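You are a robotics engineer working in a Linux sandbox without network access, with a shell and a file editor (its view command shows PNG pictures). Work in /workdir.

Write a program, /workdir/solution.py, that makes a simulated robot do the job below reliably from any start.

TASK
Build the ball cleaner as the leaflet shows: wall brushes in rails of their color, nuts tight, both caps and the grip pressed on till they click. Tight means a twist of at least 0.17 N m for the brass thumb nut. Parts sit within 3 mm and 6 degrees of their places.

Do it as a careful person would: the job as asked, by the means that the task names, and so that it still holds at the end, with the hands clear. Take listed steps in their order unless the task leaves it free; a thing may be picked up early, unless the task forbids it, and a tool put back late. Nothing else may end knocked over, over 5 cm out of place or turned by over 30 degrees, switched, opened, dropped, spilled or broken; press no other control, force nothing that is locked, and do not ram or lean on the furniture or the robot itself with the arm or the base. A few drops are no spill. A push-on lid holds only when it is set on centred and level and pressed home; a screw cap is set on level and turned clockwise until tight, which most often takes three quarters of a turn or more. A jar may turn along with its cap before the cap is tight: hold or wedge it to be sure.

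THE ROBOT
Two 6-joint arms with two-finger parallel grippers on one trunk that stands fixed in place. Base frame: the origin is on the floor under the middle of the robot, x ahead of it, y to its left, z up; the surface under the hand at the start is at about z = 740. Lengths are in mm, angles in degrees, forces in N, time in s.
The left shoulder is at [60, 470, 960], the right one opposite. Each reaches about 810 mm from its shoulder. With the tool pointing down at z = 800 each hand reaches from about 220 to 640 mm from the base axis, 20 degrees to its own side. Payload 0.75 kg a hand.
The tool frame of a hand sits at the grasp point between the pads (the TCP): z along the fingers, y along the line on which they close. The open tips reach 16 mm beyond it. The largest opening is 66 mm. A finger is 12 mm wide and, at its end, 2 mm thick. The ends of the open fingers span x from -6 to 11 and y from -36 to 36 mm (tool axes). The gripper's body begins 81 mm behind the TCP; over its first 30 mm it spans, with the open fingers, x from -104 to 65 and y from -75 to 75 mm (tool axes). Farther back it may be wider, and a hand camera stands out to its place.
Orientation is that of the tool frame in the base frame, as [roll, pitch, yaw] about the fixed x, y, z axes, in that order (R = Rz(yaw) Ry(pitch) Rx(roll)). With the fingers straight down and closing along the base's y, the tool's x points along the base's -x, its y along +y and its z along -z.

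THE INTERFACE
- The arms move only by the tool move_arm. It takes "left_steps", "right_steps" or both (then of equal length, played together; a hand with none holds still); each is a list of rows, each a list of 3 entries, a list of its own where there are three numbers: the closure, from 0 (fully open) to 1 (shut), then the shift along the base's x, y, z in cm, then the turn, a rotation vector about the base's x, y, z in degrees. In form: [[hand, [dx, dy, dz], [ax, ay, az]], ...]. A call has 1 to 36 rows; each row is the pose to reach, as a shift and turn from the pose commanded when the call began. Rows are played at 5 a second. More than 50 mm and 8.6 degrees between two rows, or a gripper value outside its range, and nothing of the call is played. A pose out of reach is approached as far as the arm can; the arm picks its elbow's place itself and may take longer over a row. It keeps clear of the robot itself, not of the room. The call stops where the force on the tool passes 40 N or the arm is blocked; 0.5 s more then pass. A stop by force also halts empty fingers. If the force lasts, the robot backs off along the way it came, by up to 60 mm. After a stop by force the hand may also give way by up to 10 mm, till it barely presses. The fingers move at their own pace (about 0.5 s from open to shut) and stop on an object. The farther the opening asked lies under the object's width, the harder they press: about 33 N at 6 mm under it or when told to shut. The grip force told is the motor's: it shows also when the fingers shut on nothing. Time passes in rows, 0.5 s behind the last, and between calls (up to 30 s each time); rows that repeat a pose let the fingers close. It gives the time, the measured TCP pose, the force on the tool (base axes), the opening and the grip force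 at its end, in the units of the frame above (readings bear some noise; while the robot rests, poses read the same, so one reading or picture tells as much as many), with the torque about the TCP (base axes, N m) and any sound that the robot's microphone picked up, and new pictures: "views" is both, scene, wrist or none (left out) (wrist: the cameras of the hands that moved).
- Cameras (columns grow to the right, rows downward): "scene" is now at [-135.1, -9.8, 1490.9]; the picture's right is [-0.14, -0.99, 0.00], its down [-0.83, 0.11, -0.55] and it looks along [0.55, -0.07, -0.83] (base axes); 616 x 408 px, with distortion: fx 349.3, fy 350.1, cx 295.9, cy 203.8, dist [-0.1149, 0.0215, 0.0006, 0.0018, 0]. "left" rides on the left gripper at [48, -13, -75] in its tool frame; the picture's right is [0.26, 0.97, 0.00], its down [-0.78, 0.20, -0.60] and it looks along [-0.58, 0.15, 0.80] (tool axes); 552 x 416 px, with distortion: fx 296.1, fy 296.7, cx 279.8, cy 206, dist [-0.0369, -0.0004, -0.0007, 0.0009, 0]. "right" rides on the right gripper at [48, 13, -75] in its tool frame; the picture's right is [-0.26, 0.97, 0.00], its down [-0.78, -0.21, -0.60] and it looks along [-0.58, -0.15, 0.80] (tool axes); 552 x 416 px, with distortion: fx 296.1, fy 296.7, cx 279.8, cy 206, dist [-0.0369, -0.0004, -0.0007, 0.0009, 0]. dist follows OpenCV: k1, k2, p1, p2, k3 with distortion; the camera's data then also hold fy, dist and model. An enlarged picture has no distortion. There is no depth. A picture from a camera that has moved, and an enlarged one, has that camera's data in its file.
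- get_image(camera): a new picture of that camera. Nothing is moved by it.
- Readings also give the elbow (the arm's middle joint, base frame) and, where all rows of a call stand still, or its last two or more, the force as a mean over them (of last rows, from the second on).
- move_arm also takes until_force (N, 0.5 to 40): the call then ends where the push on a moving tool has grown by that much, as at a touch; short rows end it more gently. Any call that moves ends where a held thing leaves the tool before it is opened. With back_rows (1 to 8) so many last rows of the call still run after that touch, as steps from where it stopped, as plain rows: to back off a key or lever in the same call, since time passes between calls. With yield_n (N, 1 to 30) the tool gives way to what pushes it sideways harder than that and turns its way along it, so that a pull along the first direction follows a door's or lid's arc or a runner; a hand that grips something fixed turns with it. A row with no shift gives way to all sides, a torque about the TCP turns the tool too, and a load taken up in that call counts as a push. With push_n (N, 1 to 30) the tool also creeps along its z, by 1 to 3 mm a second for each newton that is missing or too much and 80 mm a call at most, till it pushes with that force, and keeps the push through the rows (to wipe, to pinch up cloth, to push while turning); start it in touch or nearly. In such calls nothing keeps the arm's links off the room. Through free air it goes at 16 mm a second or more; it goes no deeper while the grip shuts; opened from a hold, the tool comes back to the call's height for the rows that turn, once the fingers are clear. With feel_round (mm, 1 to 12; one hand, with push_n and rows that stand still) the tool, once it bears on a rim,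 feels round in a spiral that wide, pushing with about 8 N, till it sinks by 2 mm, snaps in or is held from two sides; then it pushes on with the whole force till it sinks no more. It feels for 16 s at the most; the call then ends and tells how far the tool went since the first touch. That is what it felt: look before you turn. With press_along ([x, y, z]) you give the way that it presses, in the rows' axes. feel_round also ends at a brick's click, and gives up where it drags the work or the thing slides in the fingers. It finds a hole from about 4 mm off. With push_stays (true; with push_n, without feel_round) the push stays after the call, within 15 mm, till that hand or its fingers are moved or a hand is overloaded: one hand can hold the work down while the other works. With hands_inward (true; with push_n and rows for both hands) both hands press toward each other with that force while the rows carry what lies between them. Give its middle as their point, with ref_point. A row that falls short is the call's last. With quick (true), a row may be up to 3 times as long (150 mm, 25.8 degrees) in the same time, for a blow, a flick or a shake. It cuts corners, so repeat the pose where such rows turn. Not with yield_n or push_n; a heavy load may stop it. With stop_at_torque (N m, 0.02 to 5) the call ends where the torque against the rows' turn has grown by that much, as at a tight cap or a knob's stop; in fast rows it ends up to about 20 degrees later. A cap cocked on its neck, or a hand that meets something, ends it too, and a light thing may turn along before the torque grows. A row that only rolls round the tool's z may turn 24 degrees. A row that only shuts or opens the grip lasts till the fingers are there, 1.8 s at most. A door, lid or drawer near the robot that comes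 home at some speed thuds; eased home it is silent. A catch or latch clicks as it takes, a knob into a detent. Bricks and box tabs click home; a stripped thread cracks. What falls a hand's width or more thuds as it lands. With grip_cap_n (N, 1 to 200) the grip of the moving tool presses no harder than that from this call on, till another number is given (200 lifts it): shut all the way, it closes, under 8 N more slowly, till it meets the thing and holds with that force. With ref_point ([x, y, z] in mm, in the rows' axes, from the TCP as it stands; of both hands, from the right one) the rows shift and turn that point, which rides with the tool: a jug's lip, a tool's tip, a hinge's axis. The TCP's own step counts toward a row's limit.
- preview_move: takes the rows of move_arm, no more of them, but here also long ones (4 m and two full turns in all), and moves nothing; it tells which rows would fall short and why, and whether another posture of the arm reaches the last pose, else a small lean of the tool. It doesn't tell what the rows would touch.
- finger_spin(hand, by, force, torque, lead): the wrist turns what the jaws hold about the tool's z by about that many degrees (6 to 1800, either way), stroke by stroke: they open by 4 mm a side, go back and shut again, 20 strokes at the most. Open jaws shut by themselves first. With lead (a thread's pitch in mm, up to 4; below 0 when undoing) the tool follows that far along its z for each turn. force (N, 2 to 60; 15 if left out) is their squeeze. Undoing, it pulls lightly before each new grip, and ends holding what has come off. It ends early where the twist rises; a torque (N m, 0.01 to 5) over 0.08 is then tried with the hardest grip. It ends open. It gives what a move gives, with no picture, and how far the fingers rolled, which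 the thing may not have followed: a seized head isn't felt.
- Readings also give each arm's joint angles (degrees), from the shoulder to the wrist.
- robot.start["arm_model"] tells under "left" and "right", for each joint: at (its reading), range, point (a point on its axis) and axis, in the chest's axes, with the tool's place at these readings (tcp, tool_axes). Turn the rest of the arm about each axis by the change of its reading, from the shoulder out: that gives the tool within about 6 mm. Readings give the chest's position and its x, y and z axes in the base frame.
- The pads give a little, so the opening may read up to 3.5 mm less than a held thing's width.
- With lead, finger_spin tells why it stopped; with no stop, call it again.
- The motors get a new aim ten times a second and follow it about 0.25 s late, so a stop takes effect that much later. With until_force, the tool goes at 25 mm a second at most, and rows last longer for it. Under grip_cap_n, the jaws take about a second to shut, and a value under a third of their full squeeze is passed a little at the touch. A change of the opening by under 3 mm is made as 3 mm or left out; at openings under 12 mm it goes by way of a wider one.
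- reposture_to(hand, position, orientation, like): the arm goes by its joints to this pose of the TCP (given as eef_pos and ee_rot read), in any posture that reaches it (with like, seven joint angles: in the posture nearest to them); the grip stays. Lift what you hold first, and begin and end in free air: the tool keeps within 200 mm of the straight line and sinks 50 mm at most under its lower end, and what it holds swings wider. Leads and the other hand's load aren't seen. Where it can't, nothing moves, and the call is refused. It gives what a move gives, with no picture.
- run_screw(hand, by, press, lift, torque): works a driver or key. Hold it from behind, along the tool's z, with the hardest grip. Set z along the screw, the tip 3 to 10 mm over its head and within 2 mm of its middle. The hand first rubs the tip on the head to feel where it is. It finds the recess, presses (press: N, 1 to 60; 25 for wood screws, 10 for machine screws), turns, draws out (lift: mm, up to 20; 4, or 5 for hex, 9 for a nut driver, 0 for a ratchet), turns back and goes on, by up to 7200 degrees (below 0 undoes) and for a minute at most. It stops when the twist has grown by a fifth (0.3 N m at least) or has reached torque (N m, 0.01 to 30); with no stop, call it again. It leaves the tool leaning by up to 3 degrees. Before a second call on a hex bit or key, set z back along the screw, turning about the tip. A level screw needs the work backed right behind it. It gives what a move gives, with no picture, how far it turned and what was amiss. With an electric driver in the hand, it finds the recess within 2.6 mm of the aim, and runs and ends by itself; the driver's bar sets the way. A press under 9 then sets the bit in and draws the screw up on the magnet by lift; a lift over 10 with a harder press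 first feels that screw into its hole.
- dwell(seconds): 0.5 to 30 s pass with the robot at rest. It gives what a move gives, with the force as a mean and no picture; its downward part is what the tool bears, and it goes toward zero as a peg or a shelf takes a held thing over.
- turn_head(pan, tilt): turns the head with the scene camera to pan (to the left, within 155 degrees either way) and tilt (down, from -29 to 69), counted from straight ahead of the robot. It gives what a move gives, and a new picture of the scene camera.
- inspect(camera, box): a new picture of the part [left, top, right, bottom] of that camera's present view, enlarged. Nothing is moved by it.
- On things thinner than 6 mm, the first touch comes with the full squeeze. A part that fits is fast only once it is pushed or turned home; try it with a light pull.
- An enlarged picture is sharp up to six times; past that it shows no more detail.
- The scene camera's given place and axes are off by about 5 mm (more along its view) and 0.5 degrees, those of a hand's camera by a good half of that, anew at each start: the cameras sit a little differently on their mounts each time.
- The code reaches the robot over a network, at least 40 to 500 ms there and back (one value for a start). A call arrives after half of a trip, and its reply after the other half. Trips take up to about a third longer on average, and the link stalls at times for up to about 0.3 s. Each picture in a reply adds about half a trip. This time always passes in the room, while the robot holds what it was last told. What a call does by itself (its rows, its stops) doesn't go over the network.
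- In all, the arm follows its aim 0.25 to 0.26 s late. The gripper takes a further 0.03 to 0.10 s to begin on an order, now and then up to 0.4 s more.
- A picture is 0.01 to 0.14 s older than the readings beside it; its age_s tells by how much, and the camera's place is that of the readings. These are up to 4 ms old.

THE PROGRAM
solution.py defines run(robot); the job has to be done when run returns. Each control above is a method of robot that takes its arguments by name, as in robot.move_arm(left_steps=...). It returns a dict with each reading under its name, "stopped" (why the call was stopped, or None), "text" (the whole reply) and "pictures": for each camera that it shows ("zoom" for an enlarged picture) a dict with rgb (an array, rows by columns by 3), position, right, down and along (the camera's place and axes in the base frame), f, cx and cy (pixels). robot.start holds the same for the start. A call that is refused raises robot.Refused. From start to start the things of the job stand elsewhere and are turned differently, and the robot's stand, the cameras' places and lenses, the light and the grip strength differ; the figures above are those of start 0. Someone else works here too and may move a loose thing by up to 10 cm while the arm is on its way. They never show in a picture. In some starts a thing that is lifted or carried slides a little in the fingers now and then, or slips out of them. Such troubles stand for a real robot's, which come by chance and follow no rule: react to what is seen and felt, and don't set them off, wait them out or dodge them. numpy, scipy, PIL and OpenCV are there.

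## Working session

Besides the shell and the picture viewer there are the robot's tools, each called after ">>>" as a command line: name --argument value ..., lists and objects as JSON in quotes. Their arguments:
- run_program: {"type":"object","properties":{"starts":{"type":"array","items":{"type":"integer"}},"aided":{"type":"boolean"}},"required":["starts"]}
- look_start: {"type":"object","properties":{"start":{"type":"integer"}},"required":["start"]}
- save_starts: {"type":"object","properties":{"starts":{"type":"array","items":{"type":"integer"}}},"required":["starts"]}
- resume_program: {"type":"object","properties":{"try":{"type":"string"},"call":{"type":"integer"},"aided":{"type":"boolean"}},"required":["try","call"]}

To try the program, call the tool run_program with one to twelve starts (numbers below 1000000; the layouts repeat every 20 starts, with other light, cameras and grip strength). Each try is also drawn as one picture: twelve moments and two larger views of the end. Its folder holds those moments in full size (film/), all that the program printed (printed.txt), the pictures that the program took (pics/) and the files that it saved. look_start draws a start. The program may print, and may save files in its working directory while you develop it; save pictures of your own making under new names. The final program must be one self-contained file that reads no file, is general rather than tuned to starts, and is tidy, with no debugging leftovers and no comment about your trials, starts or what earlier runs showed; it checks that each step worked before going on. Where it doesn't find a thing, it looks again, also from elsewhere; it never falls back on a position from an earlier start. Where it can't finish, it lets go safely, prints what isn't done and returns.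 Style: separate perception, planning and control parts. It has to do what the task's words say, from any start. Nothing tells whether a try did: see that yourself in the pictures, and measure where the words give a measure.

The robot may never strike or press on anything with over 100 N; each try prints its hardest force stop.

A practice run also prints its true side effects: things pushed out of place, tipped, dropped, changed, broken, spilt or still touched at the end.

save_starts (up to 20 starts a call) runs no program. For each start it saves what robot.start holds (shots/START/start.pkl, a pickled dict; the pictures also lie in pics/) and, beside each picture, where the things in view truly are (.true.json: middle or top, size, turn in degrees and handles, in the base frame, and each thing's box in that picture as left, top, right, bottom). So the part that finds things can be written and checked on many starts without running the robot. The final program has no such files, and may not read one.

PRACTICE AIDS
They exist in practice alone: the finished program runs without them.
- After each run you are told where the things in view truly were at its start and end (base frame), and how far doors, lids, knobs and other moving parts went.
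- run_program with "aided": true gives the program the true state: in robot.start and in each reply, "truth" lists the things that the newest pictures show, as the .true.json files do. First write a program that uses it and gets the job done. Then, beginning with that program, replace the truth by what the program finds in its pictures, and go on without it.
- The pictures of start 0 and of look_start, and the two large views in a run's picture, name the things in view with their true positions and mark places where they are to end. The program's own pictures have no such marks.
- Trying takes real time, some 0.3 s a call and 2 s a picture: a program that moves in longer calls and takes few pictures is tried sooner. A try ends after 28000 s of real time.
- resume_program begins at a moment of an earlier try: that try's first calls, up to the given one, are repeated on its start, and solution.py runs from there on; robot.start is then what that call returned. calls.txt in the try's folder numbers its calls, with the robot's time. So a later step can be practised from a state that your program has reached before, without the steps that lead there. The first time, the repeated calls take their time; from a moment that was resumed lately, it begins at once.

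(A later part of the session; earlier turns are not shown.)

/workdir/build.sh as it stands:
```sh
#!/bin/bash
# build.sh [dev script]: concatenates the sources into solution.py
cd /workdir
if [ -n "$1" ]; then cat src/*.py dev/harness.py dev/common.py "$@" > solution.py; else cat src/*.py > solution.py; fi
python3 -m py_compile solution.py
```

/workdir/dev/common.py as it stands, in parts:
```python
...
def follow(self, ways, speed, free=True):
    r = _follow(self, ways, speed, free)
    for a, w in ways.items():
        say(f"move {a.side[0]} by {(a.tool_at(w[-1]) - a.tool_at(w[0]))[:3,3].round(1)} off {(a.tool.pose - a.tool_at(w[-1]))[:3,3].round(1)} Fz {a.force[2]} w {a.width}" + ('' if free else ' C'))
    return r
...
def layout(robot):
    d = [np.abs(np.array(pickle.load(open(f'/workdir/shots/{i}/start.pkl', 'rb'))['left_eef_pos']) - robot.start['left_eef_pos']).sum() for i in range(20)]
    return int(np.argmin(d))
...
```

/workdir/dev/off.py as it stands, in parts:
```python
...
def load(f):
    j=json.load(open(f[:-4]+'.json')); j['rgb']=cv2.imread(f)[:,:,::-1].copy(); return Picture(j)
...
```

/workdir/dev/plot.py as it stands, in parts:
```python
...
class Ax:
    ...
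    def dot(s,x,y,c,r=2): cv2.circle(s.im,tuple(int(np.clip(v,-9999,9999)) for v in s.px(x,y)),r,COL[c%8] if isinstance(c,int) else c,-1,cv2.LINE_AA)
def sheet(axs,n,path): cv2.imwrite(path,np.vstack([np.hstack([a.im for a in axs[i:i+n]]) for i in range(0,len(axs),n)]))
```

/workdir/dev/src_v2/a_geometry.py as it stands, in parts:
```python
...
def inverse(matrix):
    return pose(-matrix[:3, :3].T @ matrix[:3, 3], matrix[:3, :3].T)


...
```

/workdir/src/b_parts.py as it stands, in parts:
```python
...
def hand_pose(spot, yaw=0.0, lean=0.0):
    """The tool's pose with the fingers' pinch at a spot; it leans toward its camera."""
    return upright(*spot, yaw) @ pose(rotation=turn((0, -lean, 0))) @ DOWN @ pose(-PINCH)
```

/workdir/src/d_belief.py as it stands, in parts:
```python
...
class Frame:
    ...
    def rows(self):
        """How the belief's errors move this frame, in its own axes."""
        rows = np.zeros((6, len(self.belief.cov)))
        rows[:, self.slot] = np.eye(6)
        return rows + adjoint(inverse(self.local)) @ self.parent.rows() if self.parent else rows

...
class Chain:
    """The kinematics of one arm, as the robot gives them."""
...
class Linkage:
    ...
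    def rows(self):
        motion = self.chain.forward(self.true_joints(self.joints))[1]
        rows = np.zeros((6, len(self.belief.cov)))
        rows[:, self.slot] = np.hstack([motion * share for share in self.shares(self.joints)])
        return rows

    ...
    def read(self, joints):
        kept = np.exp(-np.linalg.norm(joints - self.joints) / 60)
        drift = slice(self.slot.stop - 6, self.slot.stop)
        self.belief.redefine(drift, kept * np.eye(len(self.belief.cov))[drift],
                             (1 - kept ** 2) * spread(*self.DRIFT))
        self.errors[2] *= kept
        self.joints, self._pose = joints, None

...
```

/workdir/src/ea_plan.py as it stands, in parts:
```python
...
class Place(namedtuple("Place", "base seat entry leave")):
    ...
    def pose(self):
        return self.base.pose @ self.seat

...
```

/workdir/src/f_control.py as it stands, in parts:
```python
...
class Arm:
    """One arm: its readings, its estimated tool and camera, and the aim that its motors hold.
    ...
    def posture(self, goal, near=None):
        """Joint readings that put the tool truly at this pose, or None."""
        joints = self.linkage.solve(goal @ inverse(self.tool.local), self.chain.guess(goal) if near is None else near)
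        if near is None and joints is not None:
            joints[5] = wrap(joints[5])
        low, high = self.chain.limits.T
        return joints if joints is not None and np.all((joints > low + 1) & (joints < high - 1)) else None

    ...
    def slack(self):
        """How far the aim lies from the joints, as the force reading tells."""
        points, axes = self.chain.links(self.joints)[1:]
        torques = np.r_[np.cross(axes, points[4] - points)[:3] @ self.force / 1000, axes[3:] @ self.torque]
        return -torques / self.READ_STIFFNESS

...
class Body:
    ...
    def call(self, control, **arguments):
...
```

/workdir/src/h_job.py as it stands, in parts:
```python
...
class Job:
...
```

```bash
cd /workdir && cat dev/base.py | head -40; cat dev/k5.py dev/k8.py; cat dev/plot.py; cat dev/off.py
```

```text
import numpy as np, pickle, time
from scipy.spatial.transform import Rotation as Rot
def rpy(r): return Rot.from_euler('xyz', r, degrees=True).as_matrix()
def Rz(a): return Rot.from_euler('z', a, degrees=True).as_matrix()
def Ry(a): return Rot.from_euler('y', a, degrees=True).as_matrix()
def Rx(a): return Rot.from_euler('x', a, degrees=True).as_matrix()
DOWN = np.diag([-1.,1,-1])
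LOG=[]
class Bot:
    def __init__(s, robot):
        s.r=robot; s.last=robot.start; s.grip={'left':0.,'right':0.}; s.n=0
    def pose(s,h): return np.array(s.last[h+'_eef_pos']), rpy(s.last[h+'_ee_rot'])
    def rec(s,r,tag=''):
        s.last={**s.last,**r}; s.n+=1
        LOG.append({k:v for k,v in r.items()}); LOG[-1]['tag']=tag
        return r
    def show(s,h,tag=''):
        l=s.last
        print(f"[{s.n}] {tag} t={l['time']} {h} p={l[h+'_eef_pos']} r={l[h+'_ee_rot']} F={l[h+'_force']} T={l[h+'_torque']} w={l[h+'_grip_width']} gf={l[h+'_gripper_force']} q={l[h+'_joint angles']} stop={l['stopped']}")
    def rel(s,h,dp,rv=(0,0,0),grip=None,step=30,hold=1,**kw):
        dp=np.array(dp,float); rv=np.array(rv,float)
        if grip is not None: s.grip[h]=grip
        n=int(max(1,np.ceil(np.linalg.norm(dp)/step),np.ceil(np.linalg.norm(rv)/7)))
        rows=[[s.grip[h],list(dp*(i+1)/n/10),list(rv*(i+1)/n)] for i in range(n)]
        rows+= [rows[-1]]*hold
        return s.rec(s.r.move_arm(**{h+'_steps':rows},**kw))
    def goto(s,h,p,R,it=1,**kw):
        for i in range(it):
            p0,R0=s.pose(h)
            r=s.rel(h,np.array(p)-p0,Rot.from_matrix(R@R0.T).as_rotvec(degrees=True),**kw)
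        return r
    def img(s,c,tag=''): return s.rec(s.r.get_image(camera=c),tag)
    def zoom(s,c,box,tag=''): return s.rec(s.r.inspect(camera=c,box=box),tag)
    def save(s): pickle.dump(LOG,open('log.pkl','wb'))
class Kin:
    def __init__(s,m,chest):
        k=[0,1,3,4,5,6]
        s.q0=np.array(m['at'])[k]; s.rng=np.array(m['range'])[k]; s.pt=np.array(m['point'])[k]+chest; s.ax=np.array(m['axis'])[k]
        s.ax/=np.linalg.norm(s.ax,axis=1)[:,None]
        s.p0=np.array(m['tcp'])+chest; s.R0=Rot.from_matrix(np.array(m['tool_axes']).T).as_matrix()
exec(open('dev/off.py').read())
def extract(path):
    D=pickle.load(open(path,'rb')); st=D['start']; out=[]
    chest=pose(st['chest position'],np.transpose(st['chest axes']))
    for side in ('left','right'):
        ch=Chain(st['arm_model'][side],chest)
        def rd(r):
            T=pose(r[side+'_eef_pos'],Rotation.from_euler('xyz',r[side+'_ee_rot'],True).as_matrix()); j0=np.array(r[side+'_joint angles'])[Chain.JOINTS]; j=ch.solve(T,j0); return T,(j0 if j is None else j),j0
        T,q,_=rd(st); cmd=T.copy(); aim=q.copy(); seg=0; mount=None
        for e in D['log']:
            r=e['reply']
            if e['name']=='get_image' and e['args']['camera']==side:
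                p=r['pictures'][side]; C=pose(p['position'],np.column_stack([p['right'],p['down'],p['along']]))
                out.append(dict(kind='pic',side=side,n=e['n'],rel=(inverse(T)@C)[:3,3],age=p.get('age_s'))); continue
            if side+'_eef_pos' not in r: continue
            q0=q; T,q,j0=rd(r); rows=e['args'].get(side+'_steps'); aims=[aim]
            if rows:
                for h,s,a in rows:
                    c=pose(cmd[:3,3]+10*np.array(s),turn(a)@cmd[:3,:3]); j=ch.solve(c,aims[-1]); aims.append(j if j is not None else aims[-1])
                cmd=c; aim=aims[-1]
            if r['stopped'] or 'out of reach' in r['text'] or e['name']=='finger_spin': seg+=1; cmd=T.copy(); aim=q.copy()
            out.append(dict(kind='move' if rows else 'idle',side=side,n=e['n'],seg=seg,aims=np.array(aims),q0=q0,q=q,j0=j0,F=np.array(r[side+'_force']),Tq=np.array(r[side+'_torque']),lev=ch.levers(q),w=r[side+'_grip_width'],run=path,T=T,t=r['time']))
    return out
A=[]
for p in sorted(glob.glob('runs/011_start*/log.pkl')): A+=extract(p)
pickle.dump(A,open('/tmp/A.pkl','wb'))
for side in ('left','right'):
    P=np.array([a['rel'] for a in A if a['kind']=='pic' and a['side']==side]); print(side,'camera rel. to last reading: sd',P.std(0),'max',np.abs(P-np.median(P,0)).max(0),len(P))
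    I=np.array([a['q']-a['q0'] for a in A if a['kind']=='idle' and a['side']==side]); print(' idle change sd',I.std(0),'95%',np.percentile(np.abs(I),95,axis=0))
    M=np.array([a['q']-a['j0'] for a in A if a['kind']=='move' and a['side']==side]); print(' ik - read',M.mean(0),M.std(0))
exec(open('dev/off.py').read())
A=[a for a in pickle.load(open('/tmp/A.pkl','rb')) if a['kind']=='move' and a['run'].startswith('runs/011_start4') and a['side']=='right' and 83<=a['n']<=135]
d0=np.median([a['aims'][-1]-a['q'] for a in A],0)
f=lambda v:' '.join('%5.2f'%x for x in v)
for a in A: print(a['n'],len(a['aims'])-1,'| daim',f(a['aims'][-1]-a['aims'][0]),'| dq',f(a['q']-a['q0']),'| d',f(a['aims'][-1]-a['q']-d0),'| F',a['F'].round(0), a['Tq'])
COL=[(200,80,0),(0,120,255),(0,160,0),(0,0,220),(160,0,160),(120,120,0),(90,90,90),(0,200,200)]
class Ax:
    def __init__(s,xl,yl,title='',w=420,h=340):
        s.im=np.full((h,w,3),255,np.uint8); s.xl,s.yl,s.w,s.h=xl,yl,w,h
        for k,l in ((0,xl),(1,yl)):
            st=10**np.floor(np.log10((l[1]-l[0])/2.5)); st*=(5 if (l[1]-l[0])/st>18 else 2 if (l[1]-l[0])/st>9 else 1)
            for v in np.arange(np.ceil(l[0]/st),np.floor(l[1]/st)+1)*st:
                s.line(([v,v],yl) if k==0 else (xl,[v,v]),(170,)*3 if abs(v)<1e-9 else (225,)*3)
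                cv2.putText(s.im,'%g'%round(v,3),(int(s.px(v,0)[0]),h-3) if k==0 else (2,int(s.px(0,v)[1])),0,.35,(0,0,0))
        cv2.putText(s.im,title,(35,14),0,.5,(0,0,0)); cv2.rectangle(s.im,(0,0),(w-1,h-1),(0,0,0))
    def px(s,x,y): return (x-s.xl[0])/(s.xl[1]-s.xl[0])*s.w, s.h-(y-s.yl[0])/(s.yl[1]-s.yl[0])*s.h
    def line(s,xy,c): cv2.polylines(s.im,[np.clip(np.array([s.px(x,y) for x,y in zip(*xy)]),-9999,9999).astype(np.int32)],False,c,1,cv2.LINE_AA)
    def dot(s,x,y,c,r=2): cv2.circle(s.im,tuple(int(np.clip(v,-9999,9999)) for v in s.px(x,y)),r,COL[c%8] if isinstance(c,int) else c,-1,cv2.LINE_AA)
def sheet(axs,n,path): cv2.imwrite(path,np.vstack([np.hstack([a.im for a in axs[i:i+n]]) for i in range(0,len(axs),n)]))
import glob,json,pickle,time,sys,os
for f in sorted(glob.glob('/workdir/src/*.py')): exec(compile(open(f).read(),f,'exec'))
np.set_printoptions(precision=2,suppress=True,linewidth=170)
def load(f):
    j=json.load(open(f[:-4]+'.json')); j['rgb']=cv2.imread(f)[:,:,::-1].copy(); return Picture(j)
def camcov(Tcb,st,sr):
    A=adjoint(inverse(Tcb)); return A@spread(st,st,st,sr,sr,sr)@A.T
def draw(pic,items,scale=2,box=None,gamma=0.8):
    im=(255*(pic.rgb[:,:,::-1]/255.)**gamma).astype(np.uint8)
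    x0,y0,x1,y1=box or (0,0,*pic.size)
    im=cv2.resize(im[y0:y1,x0:x1],None,fx=scale,fy=scale,interpolation=cv2.INTER_CUBIC)
    for members,T,bl,col in items:
        o=Outline(pic,members,T,bl,limit=3000)
        for u,v in pic.project(apply(T,o.points)):
            cv2.circle(im,(int(((u-x0+.5)*scale-.5)*4),int(((v-y0+.5)*scale-.5)*4)),4,col,-1,cv2.LINE_AA,2)
    return im
LAY=[('board',upright(570,300,740)),('floor brush',upright(605,362,749)),('seal ring',upright(605,362,761)),('rotor',upright(478,300,749,60)),('bushing',upright(472,405,749))]+[(('red','blue')[i%2]+' wall brush',upright(465+70*i,185,749)) for i in range(4)]
RAY=[('board',upright(570,-280,740)),('lid',upright(605,-342,761)),('crank',upright(465,-245.5,749)),('port cap',upright(472,-168,749)),('shaft cap',upright(530,-218,749)),('grip',upright(470,-390,749))]+[('nut',upright(545+65*i,-155,749)) for i in range(3)]
```

```bash
cd /workdir && cat > dev/k9.py <<'EOF'
import pickle, numpy as np, glob
np.set_printoptions(precision=2, suppress=True, linewidth=170)
exec(''.join(open(f).read() for f in sorted(glob.glob('/workdir/src/*.py'))))
for k in (0,3,4,5):
    L = pickle.load(open(f'/workdir/runs/011_start{k}/log.pkl','rb'))['log']
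    st = pickle.load(open(f'/workdir/shots/{k}/start.pkl','rb'))
    def reading(r, s): return pose(r[s+'_eef_pos'], Rotation.from_euler('xyz', r[s+'_ee_rot'], True).as_matrix())
    def cam(p): return pose(p['position'], Rotation.from_matrix(np.column_stack([p['right'],p['down'],p['along']])).as_matrix())
    mount = {s: inverse(reading(st,s)) @ cam(st['pictures'][s]) for s in ('left','right')}
    D=[]
    for a,b in zip(L,L[1:]):
        if a['name']=='move_arm' and b['name']=='get_image':
            s=b['args']['camera']
            if s+'_steps' not in a['args']: continue
            T0=reading(a['reply'],s); T1=cam(b['reply']['pictures'][s]) @ inverse(mount[s])
            D.append(np.r_[len(a['args'][s+'_steps']), (T1-T0)[:3,3]])
    D=np.array(D); print(k, len(D), 'rms creep to picture', np.sqrt((D[:,1:]**2).mean(0)), 'mean', D[:,1:].mean(0))
    D=[]
    for a,b in zip(L,L[1:]):
        if a['name']=='move_arm' and b['name']=='move_arm':
            for s in ('left','right'):
                if s+'_steps' in a['args'] and (s+'_steps' not in b['args'] or np.abs(b['args'][s+'_steps'][-1][1]).max()<1e-6):
                    D.append(np.r_[len(a['args'][s+'_steps']), s+'_steps' in b['args'], np.array(b['reply'][s+'_eef_pos'])-a['reply'][s+'_eef_pos'], np.array(b['reply'][s+'_joint angles'])-a['reply'][s+'_joint angles']])
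    if k==0: print(np.array(D))
EOF
python3 dev/k9.py
```

```text
0 38 rms creep to picture [0.63 0.28 0.39] mean [ 0.5  -0.09 -0.  ]
[[ 4.   1.  -0.5 -0.3 -1.2  0.   0.   0.   0.2  0.2 -0.2  0. ]
 [ 5.   1.   0.5  0.4  0.   0.   0.   0.   0.  -0.3  0.   0.1]
 [23.   0.  -1.2  0.   0.1  0.  -0.1  0.   0.2 -0.2  0.   0.2]
 [ 4.   1.  -0.4  0.2 -0.9  0.   0.   0.   0.2  0.  -0.4  0. ]
 [ 5.   1.  -0.4  0.3  0.   0.   0.1  0.   0.   0.2  0.   0. ]
 [ 2.   1.  -0.6  0.2  0.6  0.  -0.1  0.   0.   0.1  0.2  0.3]
 [ 3.   1.   0.2 -0.2 -0.4  0.   0.   0.   0.1  0.  -0.1  0.1]
 [ 3.   1.  -0.1 -0.4 -0.1  0.   0.1  0.  -0.1 -0.1  0.2  0. ]
 [ 3.   1.   0.6  0.3 -1.8  0.   0.2  0.   0.  -0.2 -0.3  0.2]
 [ 4.   1.   0.2  0.  -0.4  0.   0.1  0.   0.  -0.3  0.1  0.5]
 [ 3.   1.  -0.7 -0.9 -2.5 -0.1  0.4  0.  -0.1 -0.2  0.1  0.5]
 [ 2.   1.   0.  -1.2 -0.4  0.   0.1  0.   0.  -0.2  0.2  0.3]
 [ 4.   1.  -0.5 -0.3 -0.3  0.1  0.   0.   0.   0.1  0.1 -1.4]]
3 74 rms creep to picture [0.45 0.82 0.45] mean [-0.22  0.5  -0.11]
4 53 rms creep to picture [0.86 0.64 0.44] mean [0.69 0.41 0.23]
5 48 rms creep to picture [0.77 0.41 0.23] mean [-0.55  0.18  0.1 ]
```

```bash
cd /workdir && cat > dev/x7.py <<'EOF'
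def main(robot):
    k = layout(robot); job = Job(robot); body, sk = job.body, job.skills
    rng = np.random.default_rng(k)
    goals = {body.right: hand_pose((290, -120, 880), rng.uniform(0, 90)), body.left: hand_pose((300, 220, 880), rng.uniform(-90, 0))}
    body.follow({a: [a.joints, a.posture(g)] for a, g in goals.items()}, 32)
    home = {a: a.aim.copy() for a in goals}; data = []
    B = Arm.BAND
    for i in range(48):
        style = 'ABCDEF'[i % 6]; tracks = {}; tg = {}
        for a in goals:
            t = tg[a] = home[a] + rng.uniform(-1, 1, 6) * (B + 0.7)
            if style == 'A': tr = [t]
            if style == 'B': tr = list(np.linspace(a.aim, t, 6)[1:]) + [t] * 3
            if style == 'C': tr = [t + B * s * m for m, s in zip(np.linspace(2.5, 0.6, 12), [1, -1] * 6)] + [t] * 3
            if style == 'D': tr = [t - 3 * B - 0.3] * 3 + list(np.linspace(t - 3 * B - 0.3, t, 6)[1:]) + [t] * 3
            if style == 'E': tr = [t + B * s * m for m, s in zip(np.linspace(1.9, 0.7, 20), [1, 1, -1, -1] * 5)] + [t] * 3
            if style == 'F':
                sg = np.sign(a.aim - prev[a]); t = tg[a] = a.aim + sg * rng.uniform(0, 0.4, 6); tr = [t] * 4
            tracks[a] = tr
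        prev = {a: tracks[a][0] if style == 'E' else a.aim for a in goals}
        if style == 'E':
            pass
        rec = {a.side: dict(style=style, aim0=a.aim.copy(), q0=a.joints.copy(), aims=np.array(tracks[a]), q=[], j=[], t=[], F=[]) for a in goals}
        r = body.call('move_arm', **{a.side + '_steps': a.rows(tracks[a]) for a in goals})
        for a in goals: a.aim = tracks[a][-1]
        for n in range(3 if style == 'A' else 2 if style in 'BF' else 1):
            if n: r = body.call('dwell', seconds=0.5)
            for a in goals:
                d = rec[a.side]; d['q'].append(a.joints.copy()); d['j'].append(np.array(r[a.side + '_joint angles'])[Chain.JOINTS]); d['t'].append(r['time']); d['F'].append(a.slack())
        data.append(rec)
    pickle.dump(dict(data=data, chain={a.side: vars(a.chain) for a in goals}), open('data.pkl', 'wb'))
EOF
sed -i "s/style = 'ABCDEF'\[i % 6\]/style = 'ABFCDFEB'[i % 8]/" dev/x7.py && ./build.sh dev/x7.py
```

```text
(no output)
```

>>> run_program --starts '[0,1,2,3,4,5]'

```text
start 0: the program ran to its end; ended at 180 s after 85 calls; force stops 0; side effects: none; picture: runs/014_start0/film.png
truly, at the start (base frame, mm): ball cleaner tub middle [515.0, 11.0, 791.0], turned -94.0 degrees; round floor brush middle [605.0, 362.0, 761.0], turned -90.0 degrees; red wall brush middle [460.0, 185.0, 779.0], turned -90.0 degrees; red wall brush middle [600.0, 185.0, 779.0], turned -90.0 degrees; blue wall brush middle [530.0, 185.0, 779.0], turned -90.0 degrees; blue wall brush middle [670.0, 185.0, 779.0], turned -90.0 degrees; paddle rotor middle [473.0, 291.0, 793.0], turned -30.0 degrees; seal ring middle [615.0, 362.0, 763.0], turned -90.0 degrees; teal bushing middle [472.0, 405.0, 758.0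], turned -90.0 degrees; ball cleaner lid middle [615.0, -342.0, 769.0], turned -90.0 degrees; crank arm middle [465.0, -275.0, 767.0], turned -90.0 degrees; brass thumb nut middle [675.0, -155.0, 757.0], turned -90.0 degrees; brass thumb nut middle [610.0, -155.0, 757.0], turned -90.0 degrees; brass thumb nut middle [545.0, -155.0, 757.0], turned -90.0 degrees; green port cap middle [472.0, -168.0, 755.0], turned -90.0 degrees; black shaft cap middle [530.0, -218.0, 757.0], turned -90.0 degrees
truly, at the end (base frame, mm): ball cleaner tub middle [515.0, 11.0, 791.0], turned -94.0 degrees; round floor brush middle [605.0, 362.0, 761.0], turned -90.0 degrees; red wall brush middle [460.0, 185.0, 779.0], turned -90.0 degrees; red wall brush middle [600.0, 185.0, 779.0], turned -90.0 degrees; blue wall brush middle [530.0, 185.0, 779.0], turned -90.0 degrees; blue wall brush middle [670.0, 185.0, 779.0], turned -90.0 degrees; paddle rotor middle [473.0, 291.0, 793.0], turned -30.0 degrees; seal ring middle [615.0, 362.0, 763.0], turned -90.0 degrees; teal bushing middle [472.0, 405.0, 758.0], turned -90.0 degrees; ball cleaner lid middle [615.0, -342.0, 769.0], turned -90.0 degrees; crank arm middle [465.0, -275.0, 767.0], turned -90.0 degrees; brass thumb nut middle [675.0, -155.0, 757.0], turned -90.0 degrees; brass thumb nut middle [610.0, -155.0, 757.0], turned -90.0 degrees; green port cap middle [472.0, -168.0, 755.0], turned -90.0 degrees; black shaft cap middle [530.0, -218.0, 757.0], turned -90.0 degrees; red crank grip middle [470.0, -390.0, 769.0], turned -90.0 degrees

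start 1: the program ran to its end; ended at 174 s after 85 calls; force stops 0; side effects: none; picture: runs/014_start1/film.png
truly, at the start (base frame, mm): ball cleaner tub middle [493.0, 20.0, 791.0], turned -96.0 degrees; round floor brush middle [605.0, 362.0, 761.0], turned -90.0 degrees; red wall brush middle [460.0, 185.0, 779.0], turned -90.0 degrees; red wall brush middle [600.0, 185.0, 779.0], turned -90.0 degrees; blue wall brush middle [530.0, 185.0, 779.0], turned -90.0 degrees; blue wall brush middle [670.0, 185.0, 779.0], turned -90.0 degrees; paddle rotor middle [473.0, 291.0, 793.0], turned -30.0 degrees; seal ring middle [615.0, 362.0, 763.0], turned -90.0 degrees; teal bushing middle [472.0, 405.0, 758.0], turned -90.0 degrees; ball cleaner lid middle [615.0, -342.0, 769.0], turned -90.0 degrees; crank arm middle [465.0, -275.0, 767.0], turned -90.0 degrees; brass thumb nut middle [675.0, -155.0, 757.0], turned -90.0 degrees; brass thumb nut middle [610.0, -155.0, 757.0], turned -90.0 degrees; brass thumb nut middle [545.0, -155.0, 757.0], turned -90.0 degrees; green port cap middle [472.0, -168.0, 755.0], turned -90.0 degrees; black shaft cap middle [530.0, -218.0, 757.0], turned -90.0 degrees
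truly, at the end (base frame, mm): ball cleaner tub middle [493.0, 20.0, 791.0], turned -96.0 degrees; round floor brush middle [605.0, 362.0, 761.0], turned -90.0 degrees; red wall brush middle [460.0, 185.0, 779.0], turned -90.0 degrees; red wall brush middle [600.0, 185.0, 779.0], turned -90.0 degrees; blue wall brush middle [530.0, 185.0, 779.0], turned -90.0 degrees; blue wall brush middle [670.0, 185.0, 779.0], turned -90.0 degrees; paddle rotor middle [473.0, 291.0, 793.0], turned -30.0 degrees; seal ring middle [615.0, 362.0, 763.0], turned -90.0 degrees; teal bushing middle [472.0, 405.0, 758.0], turned -90.0 degrees; ball cleaner lid middle [615.0, -342.0, 769.0], turned -90.0 degrees; crank arm middle [465.0, -275.0, 767.0], turned -90.0 degrees; brass thumb nut middle [675.0, -155.0, 757.0], turned -90.0 degrees; green port cap middle [472.0, -168.0, 755.0], turned -90.0 degrees; red crank grip middle [470.0, -390.0, 769.0], turned -90.0 degrees; cleaner brush board middle [570.0, 300.0, 752.0], turned -90.0 degrees; cleaner lid board middle [570.0, -280.0, 752.0], turned -90.0 degrees

start 2: the program ran to its end; ended at 15 s after 10 calls; force stops 0; side effects: none; picture: runs/014_start2/film.png
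truly, at the start (base frame, mm): ball cleaner tub middle [500.0, -2.0, 791.0], turned -90.0 degrees; round floor brush middle [589.0, 373.0, 761.0], turned -89.0 degrees; red wall brush middle [448.0, 192.0, 779.0], turned -89.0 degrees; red wall brush middle [588.0, 196.0, 779.0], turned -89.0 degrees; blue wall brush middle [518.0, 194.0, 779.0], turned -89.0 degrees; blue wall brush middle [658.0, 198.0, 779.0], turned -89.0 degrees; paddle rotor middle [459.0, 299.0, 793.0], turned -29.0 degrees; seal ring middle [599.0, 373.0, 763.0], turned -89.0 degrees; teal bushing middle [455.0, 412.0, 758.0], turned -89.0 degrees; ball cleaner lid middle [615.0, -342.0, 769.0], turned -90.0 degrees; crank arm middle [465.0, -275.0, 767.0], turned -90.0 degrees; brass thumb nut middle [675.0, -155.0, 757.0], turned -90.0 degrees; brass thumb nut middle [610.0, -155.0, 757.0], turned -90.0 degrees; brass thumb nut middle [545.0, -155.0, 757.0], turned -90.0 degrees; green port cap middle [472.0, -168.0, 755.0], turned -90.0 degrees; black shaft cap middle [530.0, -218.0, 757.0], turned -90.0 degrees
truly, at the end (base frame, mm): ball cleaner tub middle [500.0, -2.0, 791.0], turned -90.0 degrees; round floor brush middle [589.0, 373.0, 761.0], turned -89.0 degrees; red wall brush middle [448.0, 192.0, 779.0], turned -89.0 degrees; red wall brush middle [588.0, 196.0, 779.0], turned -89.0 degrees; blue wall brush middle [518.0, 194.0, 779.0], turned -89.0 degrees; blue wall brush middle [658.0, 198.0, 779.0], turned -89.0 degrees; paddle rotor middle [459.0, 299.0, 793.0], turned -29.0 degrees; seal ring middle [599.0, 373.0, 763.0], turned -89.0 degrees; teal bushing middle [455.0, 412.0, 758.0], turned -89.0 degrees; ball cleaner lid middle [615.0, -342.0, 769.0], turned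 -90.0 degrees; crank arm middle [465.0, -275.0, 767.0], turned -90.0 degrees; brass thumb nut middle [675.0, -155.0, 757.0], turned -90.0 degrees; brass thumb nut middle [610.0, -155.0, 757.0], turned -90.0 degrees; brass thumb nut middle [545.0, -155.0, 757.0], turned -90.0 degrees; green port cap middle [472.0, -168.0, 755.0], turned -90.0 degrees; black shaft cap middle [530.0, -218.0, 757.0], turned -90.0 degrees
ne 2061, in main
    r = body.call('move_arm', **{a.side + '_steps': a.rows(tracks[a]) for a in goals})
  File "solution.py", line 1475, in call
    reply = getattr(self.robot, control)(**arguments)
  File "solution.py", line 1882, in f
    r = getattr(s._r, name)(**kw); s.n += 1; s.time = r.get('time', s.time); s.truth = r.get('truth', s.truth)
           ~~~~~~~~~~~~^^
Refused: row 1 steps farther than a row can; nothing moved

start 3: the program ran to its end; ended at 97 s after 52 calls; force stops 0; side effects: none; picture: runs/014_start3/film.png
truly, at the start (base frame, mm): ball cleaner tub middle [478.0, 12.0, 791.0], turned -92.0 degrees; round floor brush middle [602.0, 363.0, 761.0], turned -90.0 degrees; red wall brush middle [458.0, 186.0, 779.0], turned -90.0 degrees; red wall brush middle [598.0, 186.0, 779.0], turned -90.0 degrees; blue wall brush middle [528.0, 186.0, 779.0], turned -90.0 degrees; blue wall brush middle [668.0, 186.0, 779.0], turned -90.0 degrees; paddle rotor middle [471.0, 292.0, 793.0], turned -30.0 degrees; seal ring middle [613.0, 363.0, 763.0], turned -90.0 degrees; teal bushing middle [469.0, 406.0, 758.0], turned -90.0 degrees; ball cleaner lid middle [615.0, -342.0, 769.0], turned -90.0 degrees; crank arm middle [465.0, -275.0, 767.0], turned -90.0 degrees; brass thumb nut middle [675.0, -155.0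, 757.0], turned -90.0 degrees; brass thumb nut middle [610.0, -155.0, 757.0], turned -90.0 degrees; brass thumb nut middle [545.0, -155.0, 757.0], turned -90.0 degrees; green port cap middle [472.0, -168.0, 755.0], turned -90.0 degrees; black shaft cap middle [530.0, -218.0, 757.0], turned -90.0 degrees
truly, at the end (base frame, mm): ball cleaner tub middle [478.0, 12.0, 791.0], turned -92.0 degrees; round floor brush middle [602.0, 363.0, 761.0], turned -90.0 degrees; red wall brush middle [458.0, 186.0, 779.0], turned -90.0 degrees; red wall brush middle [598.0, 186.0, 779.0], turned -90.0 degrees; blue wall brush middle [528.0, 186.0, 779.0], turned -90.0 degrees; blue wall brush middle [668.0, 186.0, 779.0], turned -90.0 degrees; paddle rotor middle [471.0, 292.0, 793.0], turned -30.0 degrees; seal ring middle [613.0, 363.0, 763.0], turned -90.0 degrees; teal bushing middle [469.0, 406.0, 758.0], turned -90.0 degrees; ball cleaner lid middle [615.0, -342.0, 769.0], turned -90.0 degrees; crank arm middle [465.0, -275.0, 767.0], turned -90.0 degrees; brass thumb nut middle [675.0, -155.0, 757.0], turned -90.0 degrees; brass thumb nut middle [610.0, -155.0, 757.0], turned -90.0 degrees; brass thumb nut middle [545.0, -155.0, 757.0], turned -90.0 degrees; green port cap middle [472.0, -168.0, 755.0], turned -90.0 degrees; black shaft cap middle [530.0, -218.0, 757.0], turned -90.0 degrees
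ne 2061, in main
    r = body.call('move_arm', **{a.side + '_steps': a.rows(tracks[a]) for a in goals})
  File "solution.py", line 1475, in call
    reply = getattr(self.robot, control)(**arguments)
  File "solution.py", line 1882, in f
    r = getattr(s._r, name)(**kw); s.n += 1; s.time = r.get('time', s.time); s.truth = r.get('truth', s.truth)
           ~~~~~~~~~~~~^^
Refused: row 1 steps farther than a row can; nothing moved

start 4: the program ran to its end; ended at 177 s after 85 calls; force stops 0; side effects: none; picture: runs/014_start4/film.png
truly, at the start (base frame, mm): ball cleaner tub middle [488.0, -1.0, 791.0], turned -93.0 degrees; round floor brush middle [598.0, 347.0, 761.0], turned -91.0 degrees; red wall brush middle [451.0, 172.0, 779.0], turned -91.0 degrees; red wall brush middle [591.0, 170.0, 779.0], turned -91.0 degrees; blue wall brush middle [521.0, 171.0, 779.0], turned -91.0 degrees; blue wall brush middle [661.0, 170.0, 779.0], turned -91.0 degrees; paddle rotor middle [465.0, 278.0, 793.0], turned -31.0 degrees; seal ring middle [608.0, 347.0, 763.0], turned -91.0 degrees; teal bushing middle [465.0, 392.0, 758.0], turned -91.0 degrees; ball cleaner lid middle [615.0, -342.0, 769.0], turned -90.0 degrees; crank arm middle [465.0, -274.0, 767.0], turned -90.0 degrees; brass thumb nut middle [675.0, -155.0, 757.0], turned -90.0 degrees; brass thumb nut middle [610.0, -155.0, 757.0], turned -90.0 degrees; brass thumb nut middle [545.0, -155.0, 757.0], turned -90.0 degrees; green port cap middle [472.0, -168.0, 755.0], turned -90.0 degrees; black shaft cap middle [530.0, -218.0, 757.0], turned -90.0 degrees
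truly, at the end (base frame, mm): ball cleaner tub middle [488.0, -1.0, 791.0], turned -93.0 degrees; round floor brush middle [598.0, 347.0, 761.0], turned -91.0 degrees; red wall brush middle [451.0, 172.0, 779.0], turned -91.0 degrees; red wall brush middle [591.0, 170.0, 779.0], turned -91.0 degrees; blue wall brush middle [521.0, 171.0, 779.0], turned -91.0 degrees; blue wall brush middle [661.0, 170.0, 779.0], turned -91.0 degrees; paddle rotor middle [465.0, 278.0, 793.0], turned -31.0 degrees; seal ring middle [608.0, 347.0, 763.0], turned -91.0 degrees; teal bushing middle [465.0, 392.0, 758.0], turned -91.0 degrees; ball cleaner lid middle [615.0, -342.0, 769.0], turned -90.0 degrees; crank arm middle [465.0, -274.0, 767.0], turned -90.0 degrees; brass thumb nut middle [675.0, -155.0, 757.0], turned -90.0 degrees; brass thumb nut middle [610.0, -155.0, 757.0], turned -90.0 degrees; brass thumb nut middle [545.0, -155.0, 757.0], turned -90.0 degrees; green port cap middle [472.0, -168.0, 755.0], turned -90.0 degrees; black shaft cap middle [530.0, -218.0, 757.0], turned -90.0 degrees

start 5: the program ran to its end; ended at 158 s after 85 calls; force stops 0; side effects: none; picture: runs/014_start5/film.png
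truly, at the start (base frame, mm): ball cleaner tub middle [509.0, -1.0, 791.0], turned -93.0 degrees; round floor brush middle [605.0, 362.0, 761.0], turned -90.0 degrees; red wall brush middle [460.0, 185.0, 779.0], turned -90.0 degrees; red wall brush middle [600.0, 185.0, 779.0], turned -90.0 degrees; blue wall brush middle [530.0, 185.0, 779.0], turned -90.0 degrees; blue wall brush middle [670.0, 185.0, 779.0], turned -90.0 degrees; paddle rotor middle [473.0, 291.0, 793.0], turned -30.0 degrees; seal ring middle [615.0, 362.0, 763.0], turned -90.0 degrees; teal bushing middle [472.0, 405.0, 758.0], turned -90.0 degrees; ball cleaner lid middle [615.0, -342.0, 769.0], turned -90.0 degrees; crank arm middle [465.0, -275.0, 767.0], turned -90.0 degrees; brass thumb nut middle [675.0, -155.0, 757.0], turned -90.0 degrees; brass thumb nut middle [610.0, -155.0, 757.0], turned -90.0 degrees; brass thumb nut middle [545.0, -155.0, 757.0], turned -90.0 degrees; green port cap middle [472.0, -168.0, 755.0], turned -90.0 degrees; black shaft cap middle [530.0, -218.0, 757.0], turned -90.0 degrees
truly, at the end (base frame, mm): ball cleaner tub middle [509.0, -1.0, 791.0], turned -93.0 degrees; round floor brush middle [605.0, 362.0, 761.0], turned -90.0 degrees; red wall brush middle [460.0, 185.0, 779.0], turned -90.0 degrees; red wall brush middle [600.0, 185.0, 779.0], turned -90.0 degrees; blue wall brush middle [530.0, 185.0, 779.0], turned -90.0 degrees; blue wall brush middle [670.0, 185.0, 779.0], turned -90.0 degrees; paddle rotor middle [473.0, 291.0, 793.0], turned -30.0 degrees; seal ring middle [615.0, 362.0, 763.0], turned -90.0 degrees; teal bushing middle [472.0, 405.0, 758.0], turned -90.0 degrees; ball cleaner lid middle [615.0, -342.0, 769.0], turned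 -90.0 degrees; crank arm middle [465.0, -275.0, 767.0], turned -90.0 degrees; brass thumb nut middle [675.0, -155.0, 757.0], turned -90.0 degrees; brass thumb nut middle [610.0, -155.0, 757.0], turned -90.0 degrees; brass thumb nut middle [545.0, -155.0, 757.0], turned -90.0 degrees; green port cap middle [472.0, -168.0, 755.0], turned -90.0 degrees; black shaft cap middle [530.0, -218.0, 757.0], turned -90.0 degrees
```

```bash
cd /workdir && cat > dev/k10.py <<'EOF'
exec(open('dev/off.py').read())
R=[]
for k in (0,1,4,5):
    D=pickle.load(open(f'runs/014_start{k}/data.pkl','rb'))
    for side in ('left','right'):
        ch=Chain.__new__(Chain); vars(ch).update(D['chain'][side])
        recs=[r[side] for r in D['data']]
        d0=np.mean([r['aims'][-1]-r['j'][-1] for r in recs if r['style'] in 'ABCE'],0)
        for r in recs:
            r['run']=(k,side); r['d0']=d0; r['ch']=ch
            R.append(r)
pickle.dump([{k:v for k,v in r.items() if k!='ch'} for r in R],open('/tmp/R.pkl','wb'))
for st in 'ABF':
    X=[r for r in R if r['style']==st]
    print(st,'creep 1st dwell (j)',np.std([r['j'][1]-r['j'][0] for r in X],0),'(q)',np.std([r['q'][1]-r['q'][0] for r in X],0))
    if st=='A': print('   2nd',np.std([r['j'][2]-r['j'][1] for r in X],0))
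print('q-j',np.std([r['q'][-1]-r['j'][-1] for r in R],0))
for st in 'CDE':
    S=[]
    for run in sorted({r['run'] for r in R}):
        X=np.array([r['aims'][-1]-r['j'][-1]-r['d0'] for r in R if r['style']==st and r['run']==run]); S.append(X-X.mean(0))
        if st=='D': print('   ',run,X.mean(0))
    print(st,'sd',np.vstack(S).std(0)*1.1)
exec(open('dev/plot.py').read())
axs=[]
for st in 'AB':
  for j in range(6):
    a=Ax((-2.5,2.5),(-1.3,1.3),f'{st} J{j} x: aim-q0, y: aim-q',w=330,h=260); axs.append(a)
    runs=sorted({r['run'] for r in R})
    for r in R:
        if r['style']==st: a.dot(r['aims'][-1][j]-r['q0'][j]-r['d0'][j], r['aims'][-1][j]-r['j'][-1][j]-r['d0'][j], runs.index(r['run']))
sheet(axs,3,'/tmp/p.png')
EOF
python3 dev/k10.py
```

```text
A creep 1st dwell (j) [0.06 0.07 0.07 0.06 0.08 0.06] (q) [0.05 0.05 0.07 0.07 0.09 0.07]
   2nd [0.03 0.03 0.04 0.01 0.03 0.03]
B creep 1st dwell (j) [0.03 0.03 0.05 0.02 0.02 0.02] (q) [0.02 0.03 0.05 0.04 0.05 0.04]
F creep 1st dwell (j) [0.03 0.03 0.05 0.02 0.03 0.03] (q) [0.02 0.03 0.05 0.03 0.05 0.04]
q-j [0.04 0.04 0.05 0.05 0.05 0.05]
C sd [0.08 0.11 0.11 0.07 0.11 0.12]
    (0, 'left') [0.26 0.55 0.37 0.12 0.04 0.26]
    (0, 'right') [0.31 0.82 0.3  0.22 0.17 0.33]
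    (1, 'left') [0.32 0.52 0.39 0.09 0.05 0.33]
    (1, 'right') [ 0.29  0.63  0.47  0.21 -0.04  0.09]
    (4, 'left') [ 0.23  0.5   0.32 -0.04  0.14  0.26]
    (4, 'right') [0.28 0.51 0.61 0.04 0.01 0.35]
    (5, 'left') [0.3  0.61 0.28 0.02 0.08 0.39]
    (5, 'right') [ 0.31  0.63  0.41 -0.14  0.14  0.39]
D sd [0.09 0.1  0.12 0.11 0.12 0.13]
E sd [0.08 0.08 0.1  0.08 0.13 0.12]
```

View /tmp/p.png

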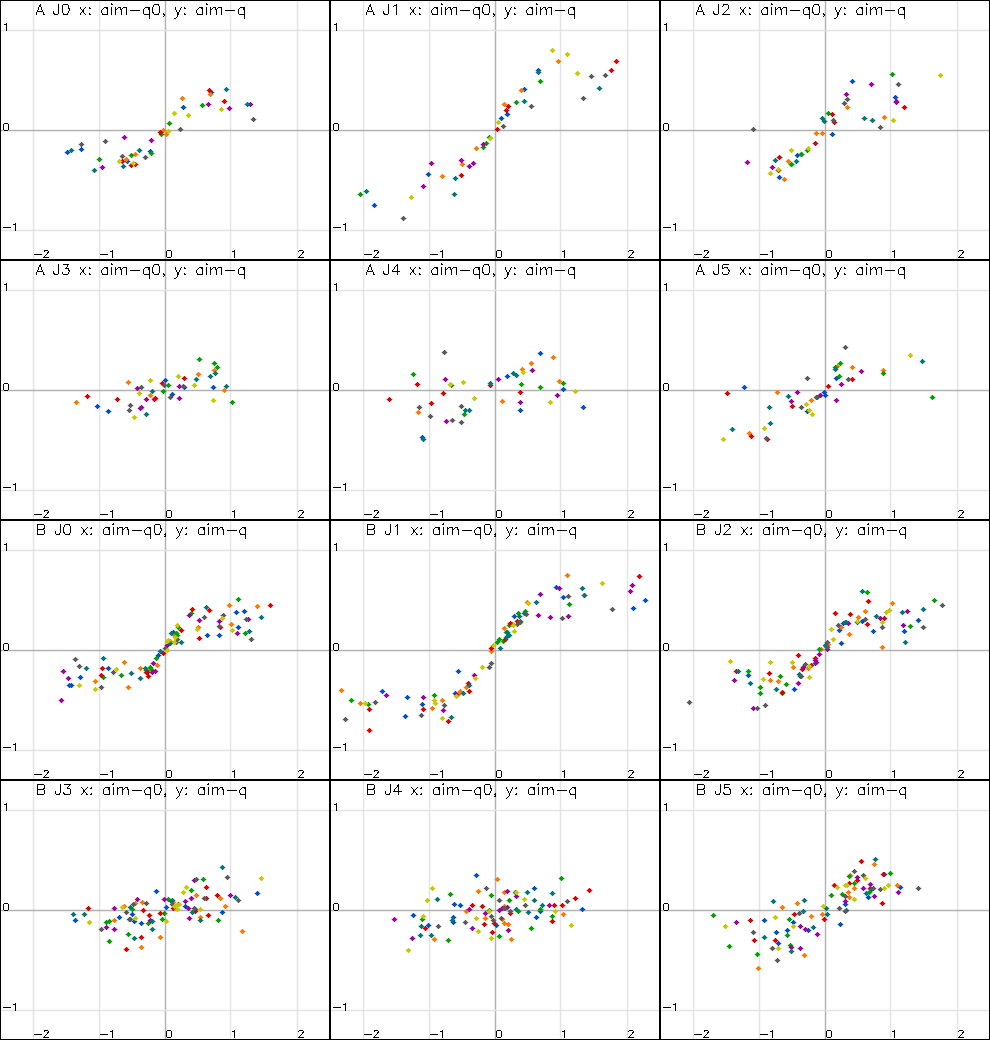

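```bash
cd /workdir && cat > dev/k11.py <<'EOF'
exec(open('dev/off.py').read()); exec(open('dev/plot.py').read())
R=pickle.load(open('/tmp/R.pkl','rb')); runs=sorted({r['run'] for r in R})
axs=[]
for j in range(6):
    a=Ax((-1,1),(-1,1),f'J{j} x: aim-q y: slack from force',w=330,h=300); axs.append(a)
    res=[]
    for run in runs:
        X=[r for r in R if r['run']==run]
        d=np.array([r['aims'][-1][j]-(r['q'][-1][j]+r['j'][-1][j])/2 for r in X]); s=np.array([r['F'][-1][j] for r in X]); d-=d.mean(); s-=s.mean()
        for r,x,y in zip(X,d,s): a.dot(x,y,3 if r['style'] in 'CE' else 2 if r['style']=='D' else 6,2 if r['style'] in 'CED' else 1)
        m=np.array([r['style'] in 'CE' for r in X]); res.append(np.c_[d[m]-d[m].mean(),s[m]-s[m].mean()])
    res=np.vstack(res); print(j,'dither sd',res.std(0),'corr',np.corrcoef(res.T)[0,1].round(2))
for j in (0,2,4):
  for run in runs[:2]:
    X=[r for r in R if r['run']==run]; m=np.mean([r['j'][-1][j] for r in X])
    a=Ax((-1.5,1.5),(-.8,.8),f'J{j} {run} x: q y: aim-q',w=330,h=260); axs.append(a)
    for r in X:
        sl=r['q'][-1][j]-r['q0'][j]
        a.dot((r['q'][-1][j]+r['j'][-1][j])/2-m,r['aims'][-1][j]-(r['q'][-1][j]+r['j'][-1][j])/2-r['d0'][j],3 if r['style'] in 'CE' else 2 if r['style']=='D' or sl>.15 else 0 if sl<-.15 else 6,3)
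axs=[a for a in axs]
for a in axs: a.im=cv2.resize(a.im,(330,280))
sheet(axs,3,'/tmp/p.png')
EOF
python3 dev/k11.py
```

```text
0 dither sd [0.07 0.15] corr 0.0
1 dither sd [0.1  0.15] corr 0.35
2 dither sd [0.1  0.14] corr 0.34
3 dither sd [0.08 0.09] corr -0.15
4 dither sd [0.12 0.14] corr -0.1
5 dither sd [0.11 0.12] corr 0.26
```

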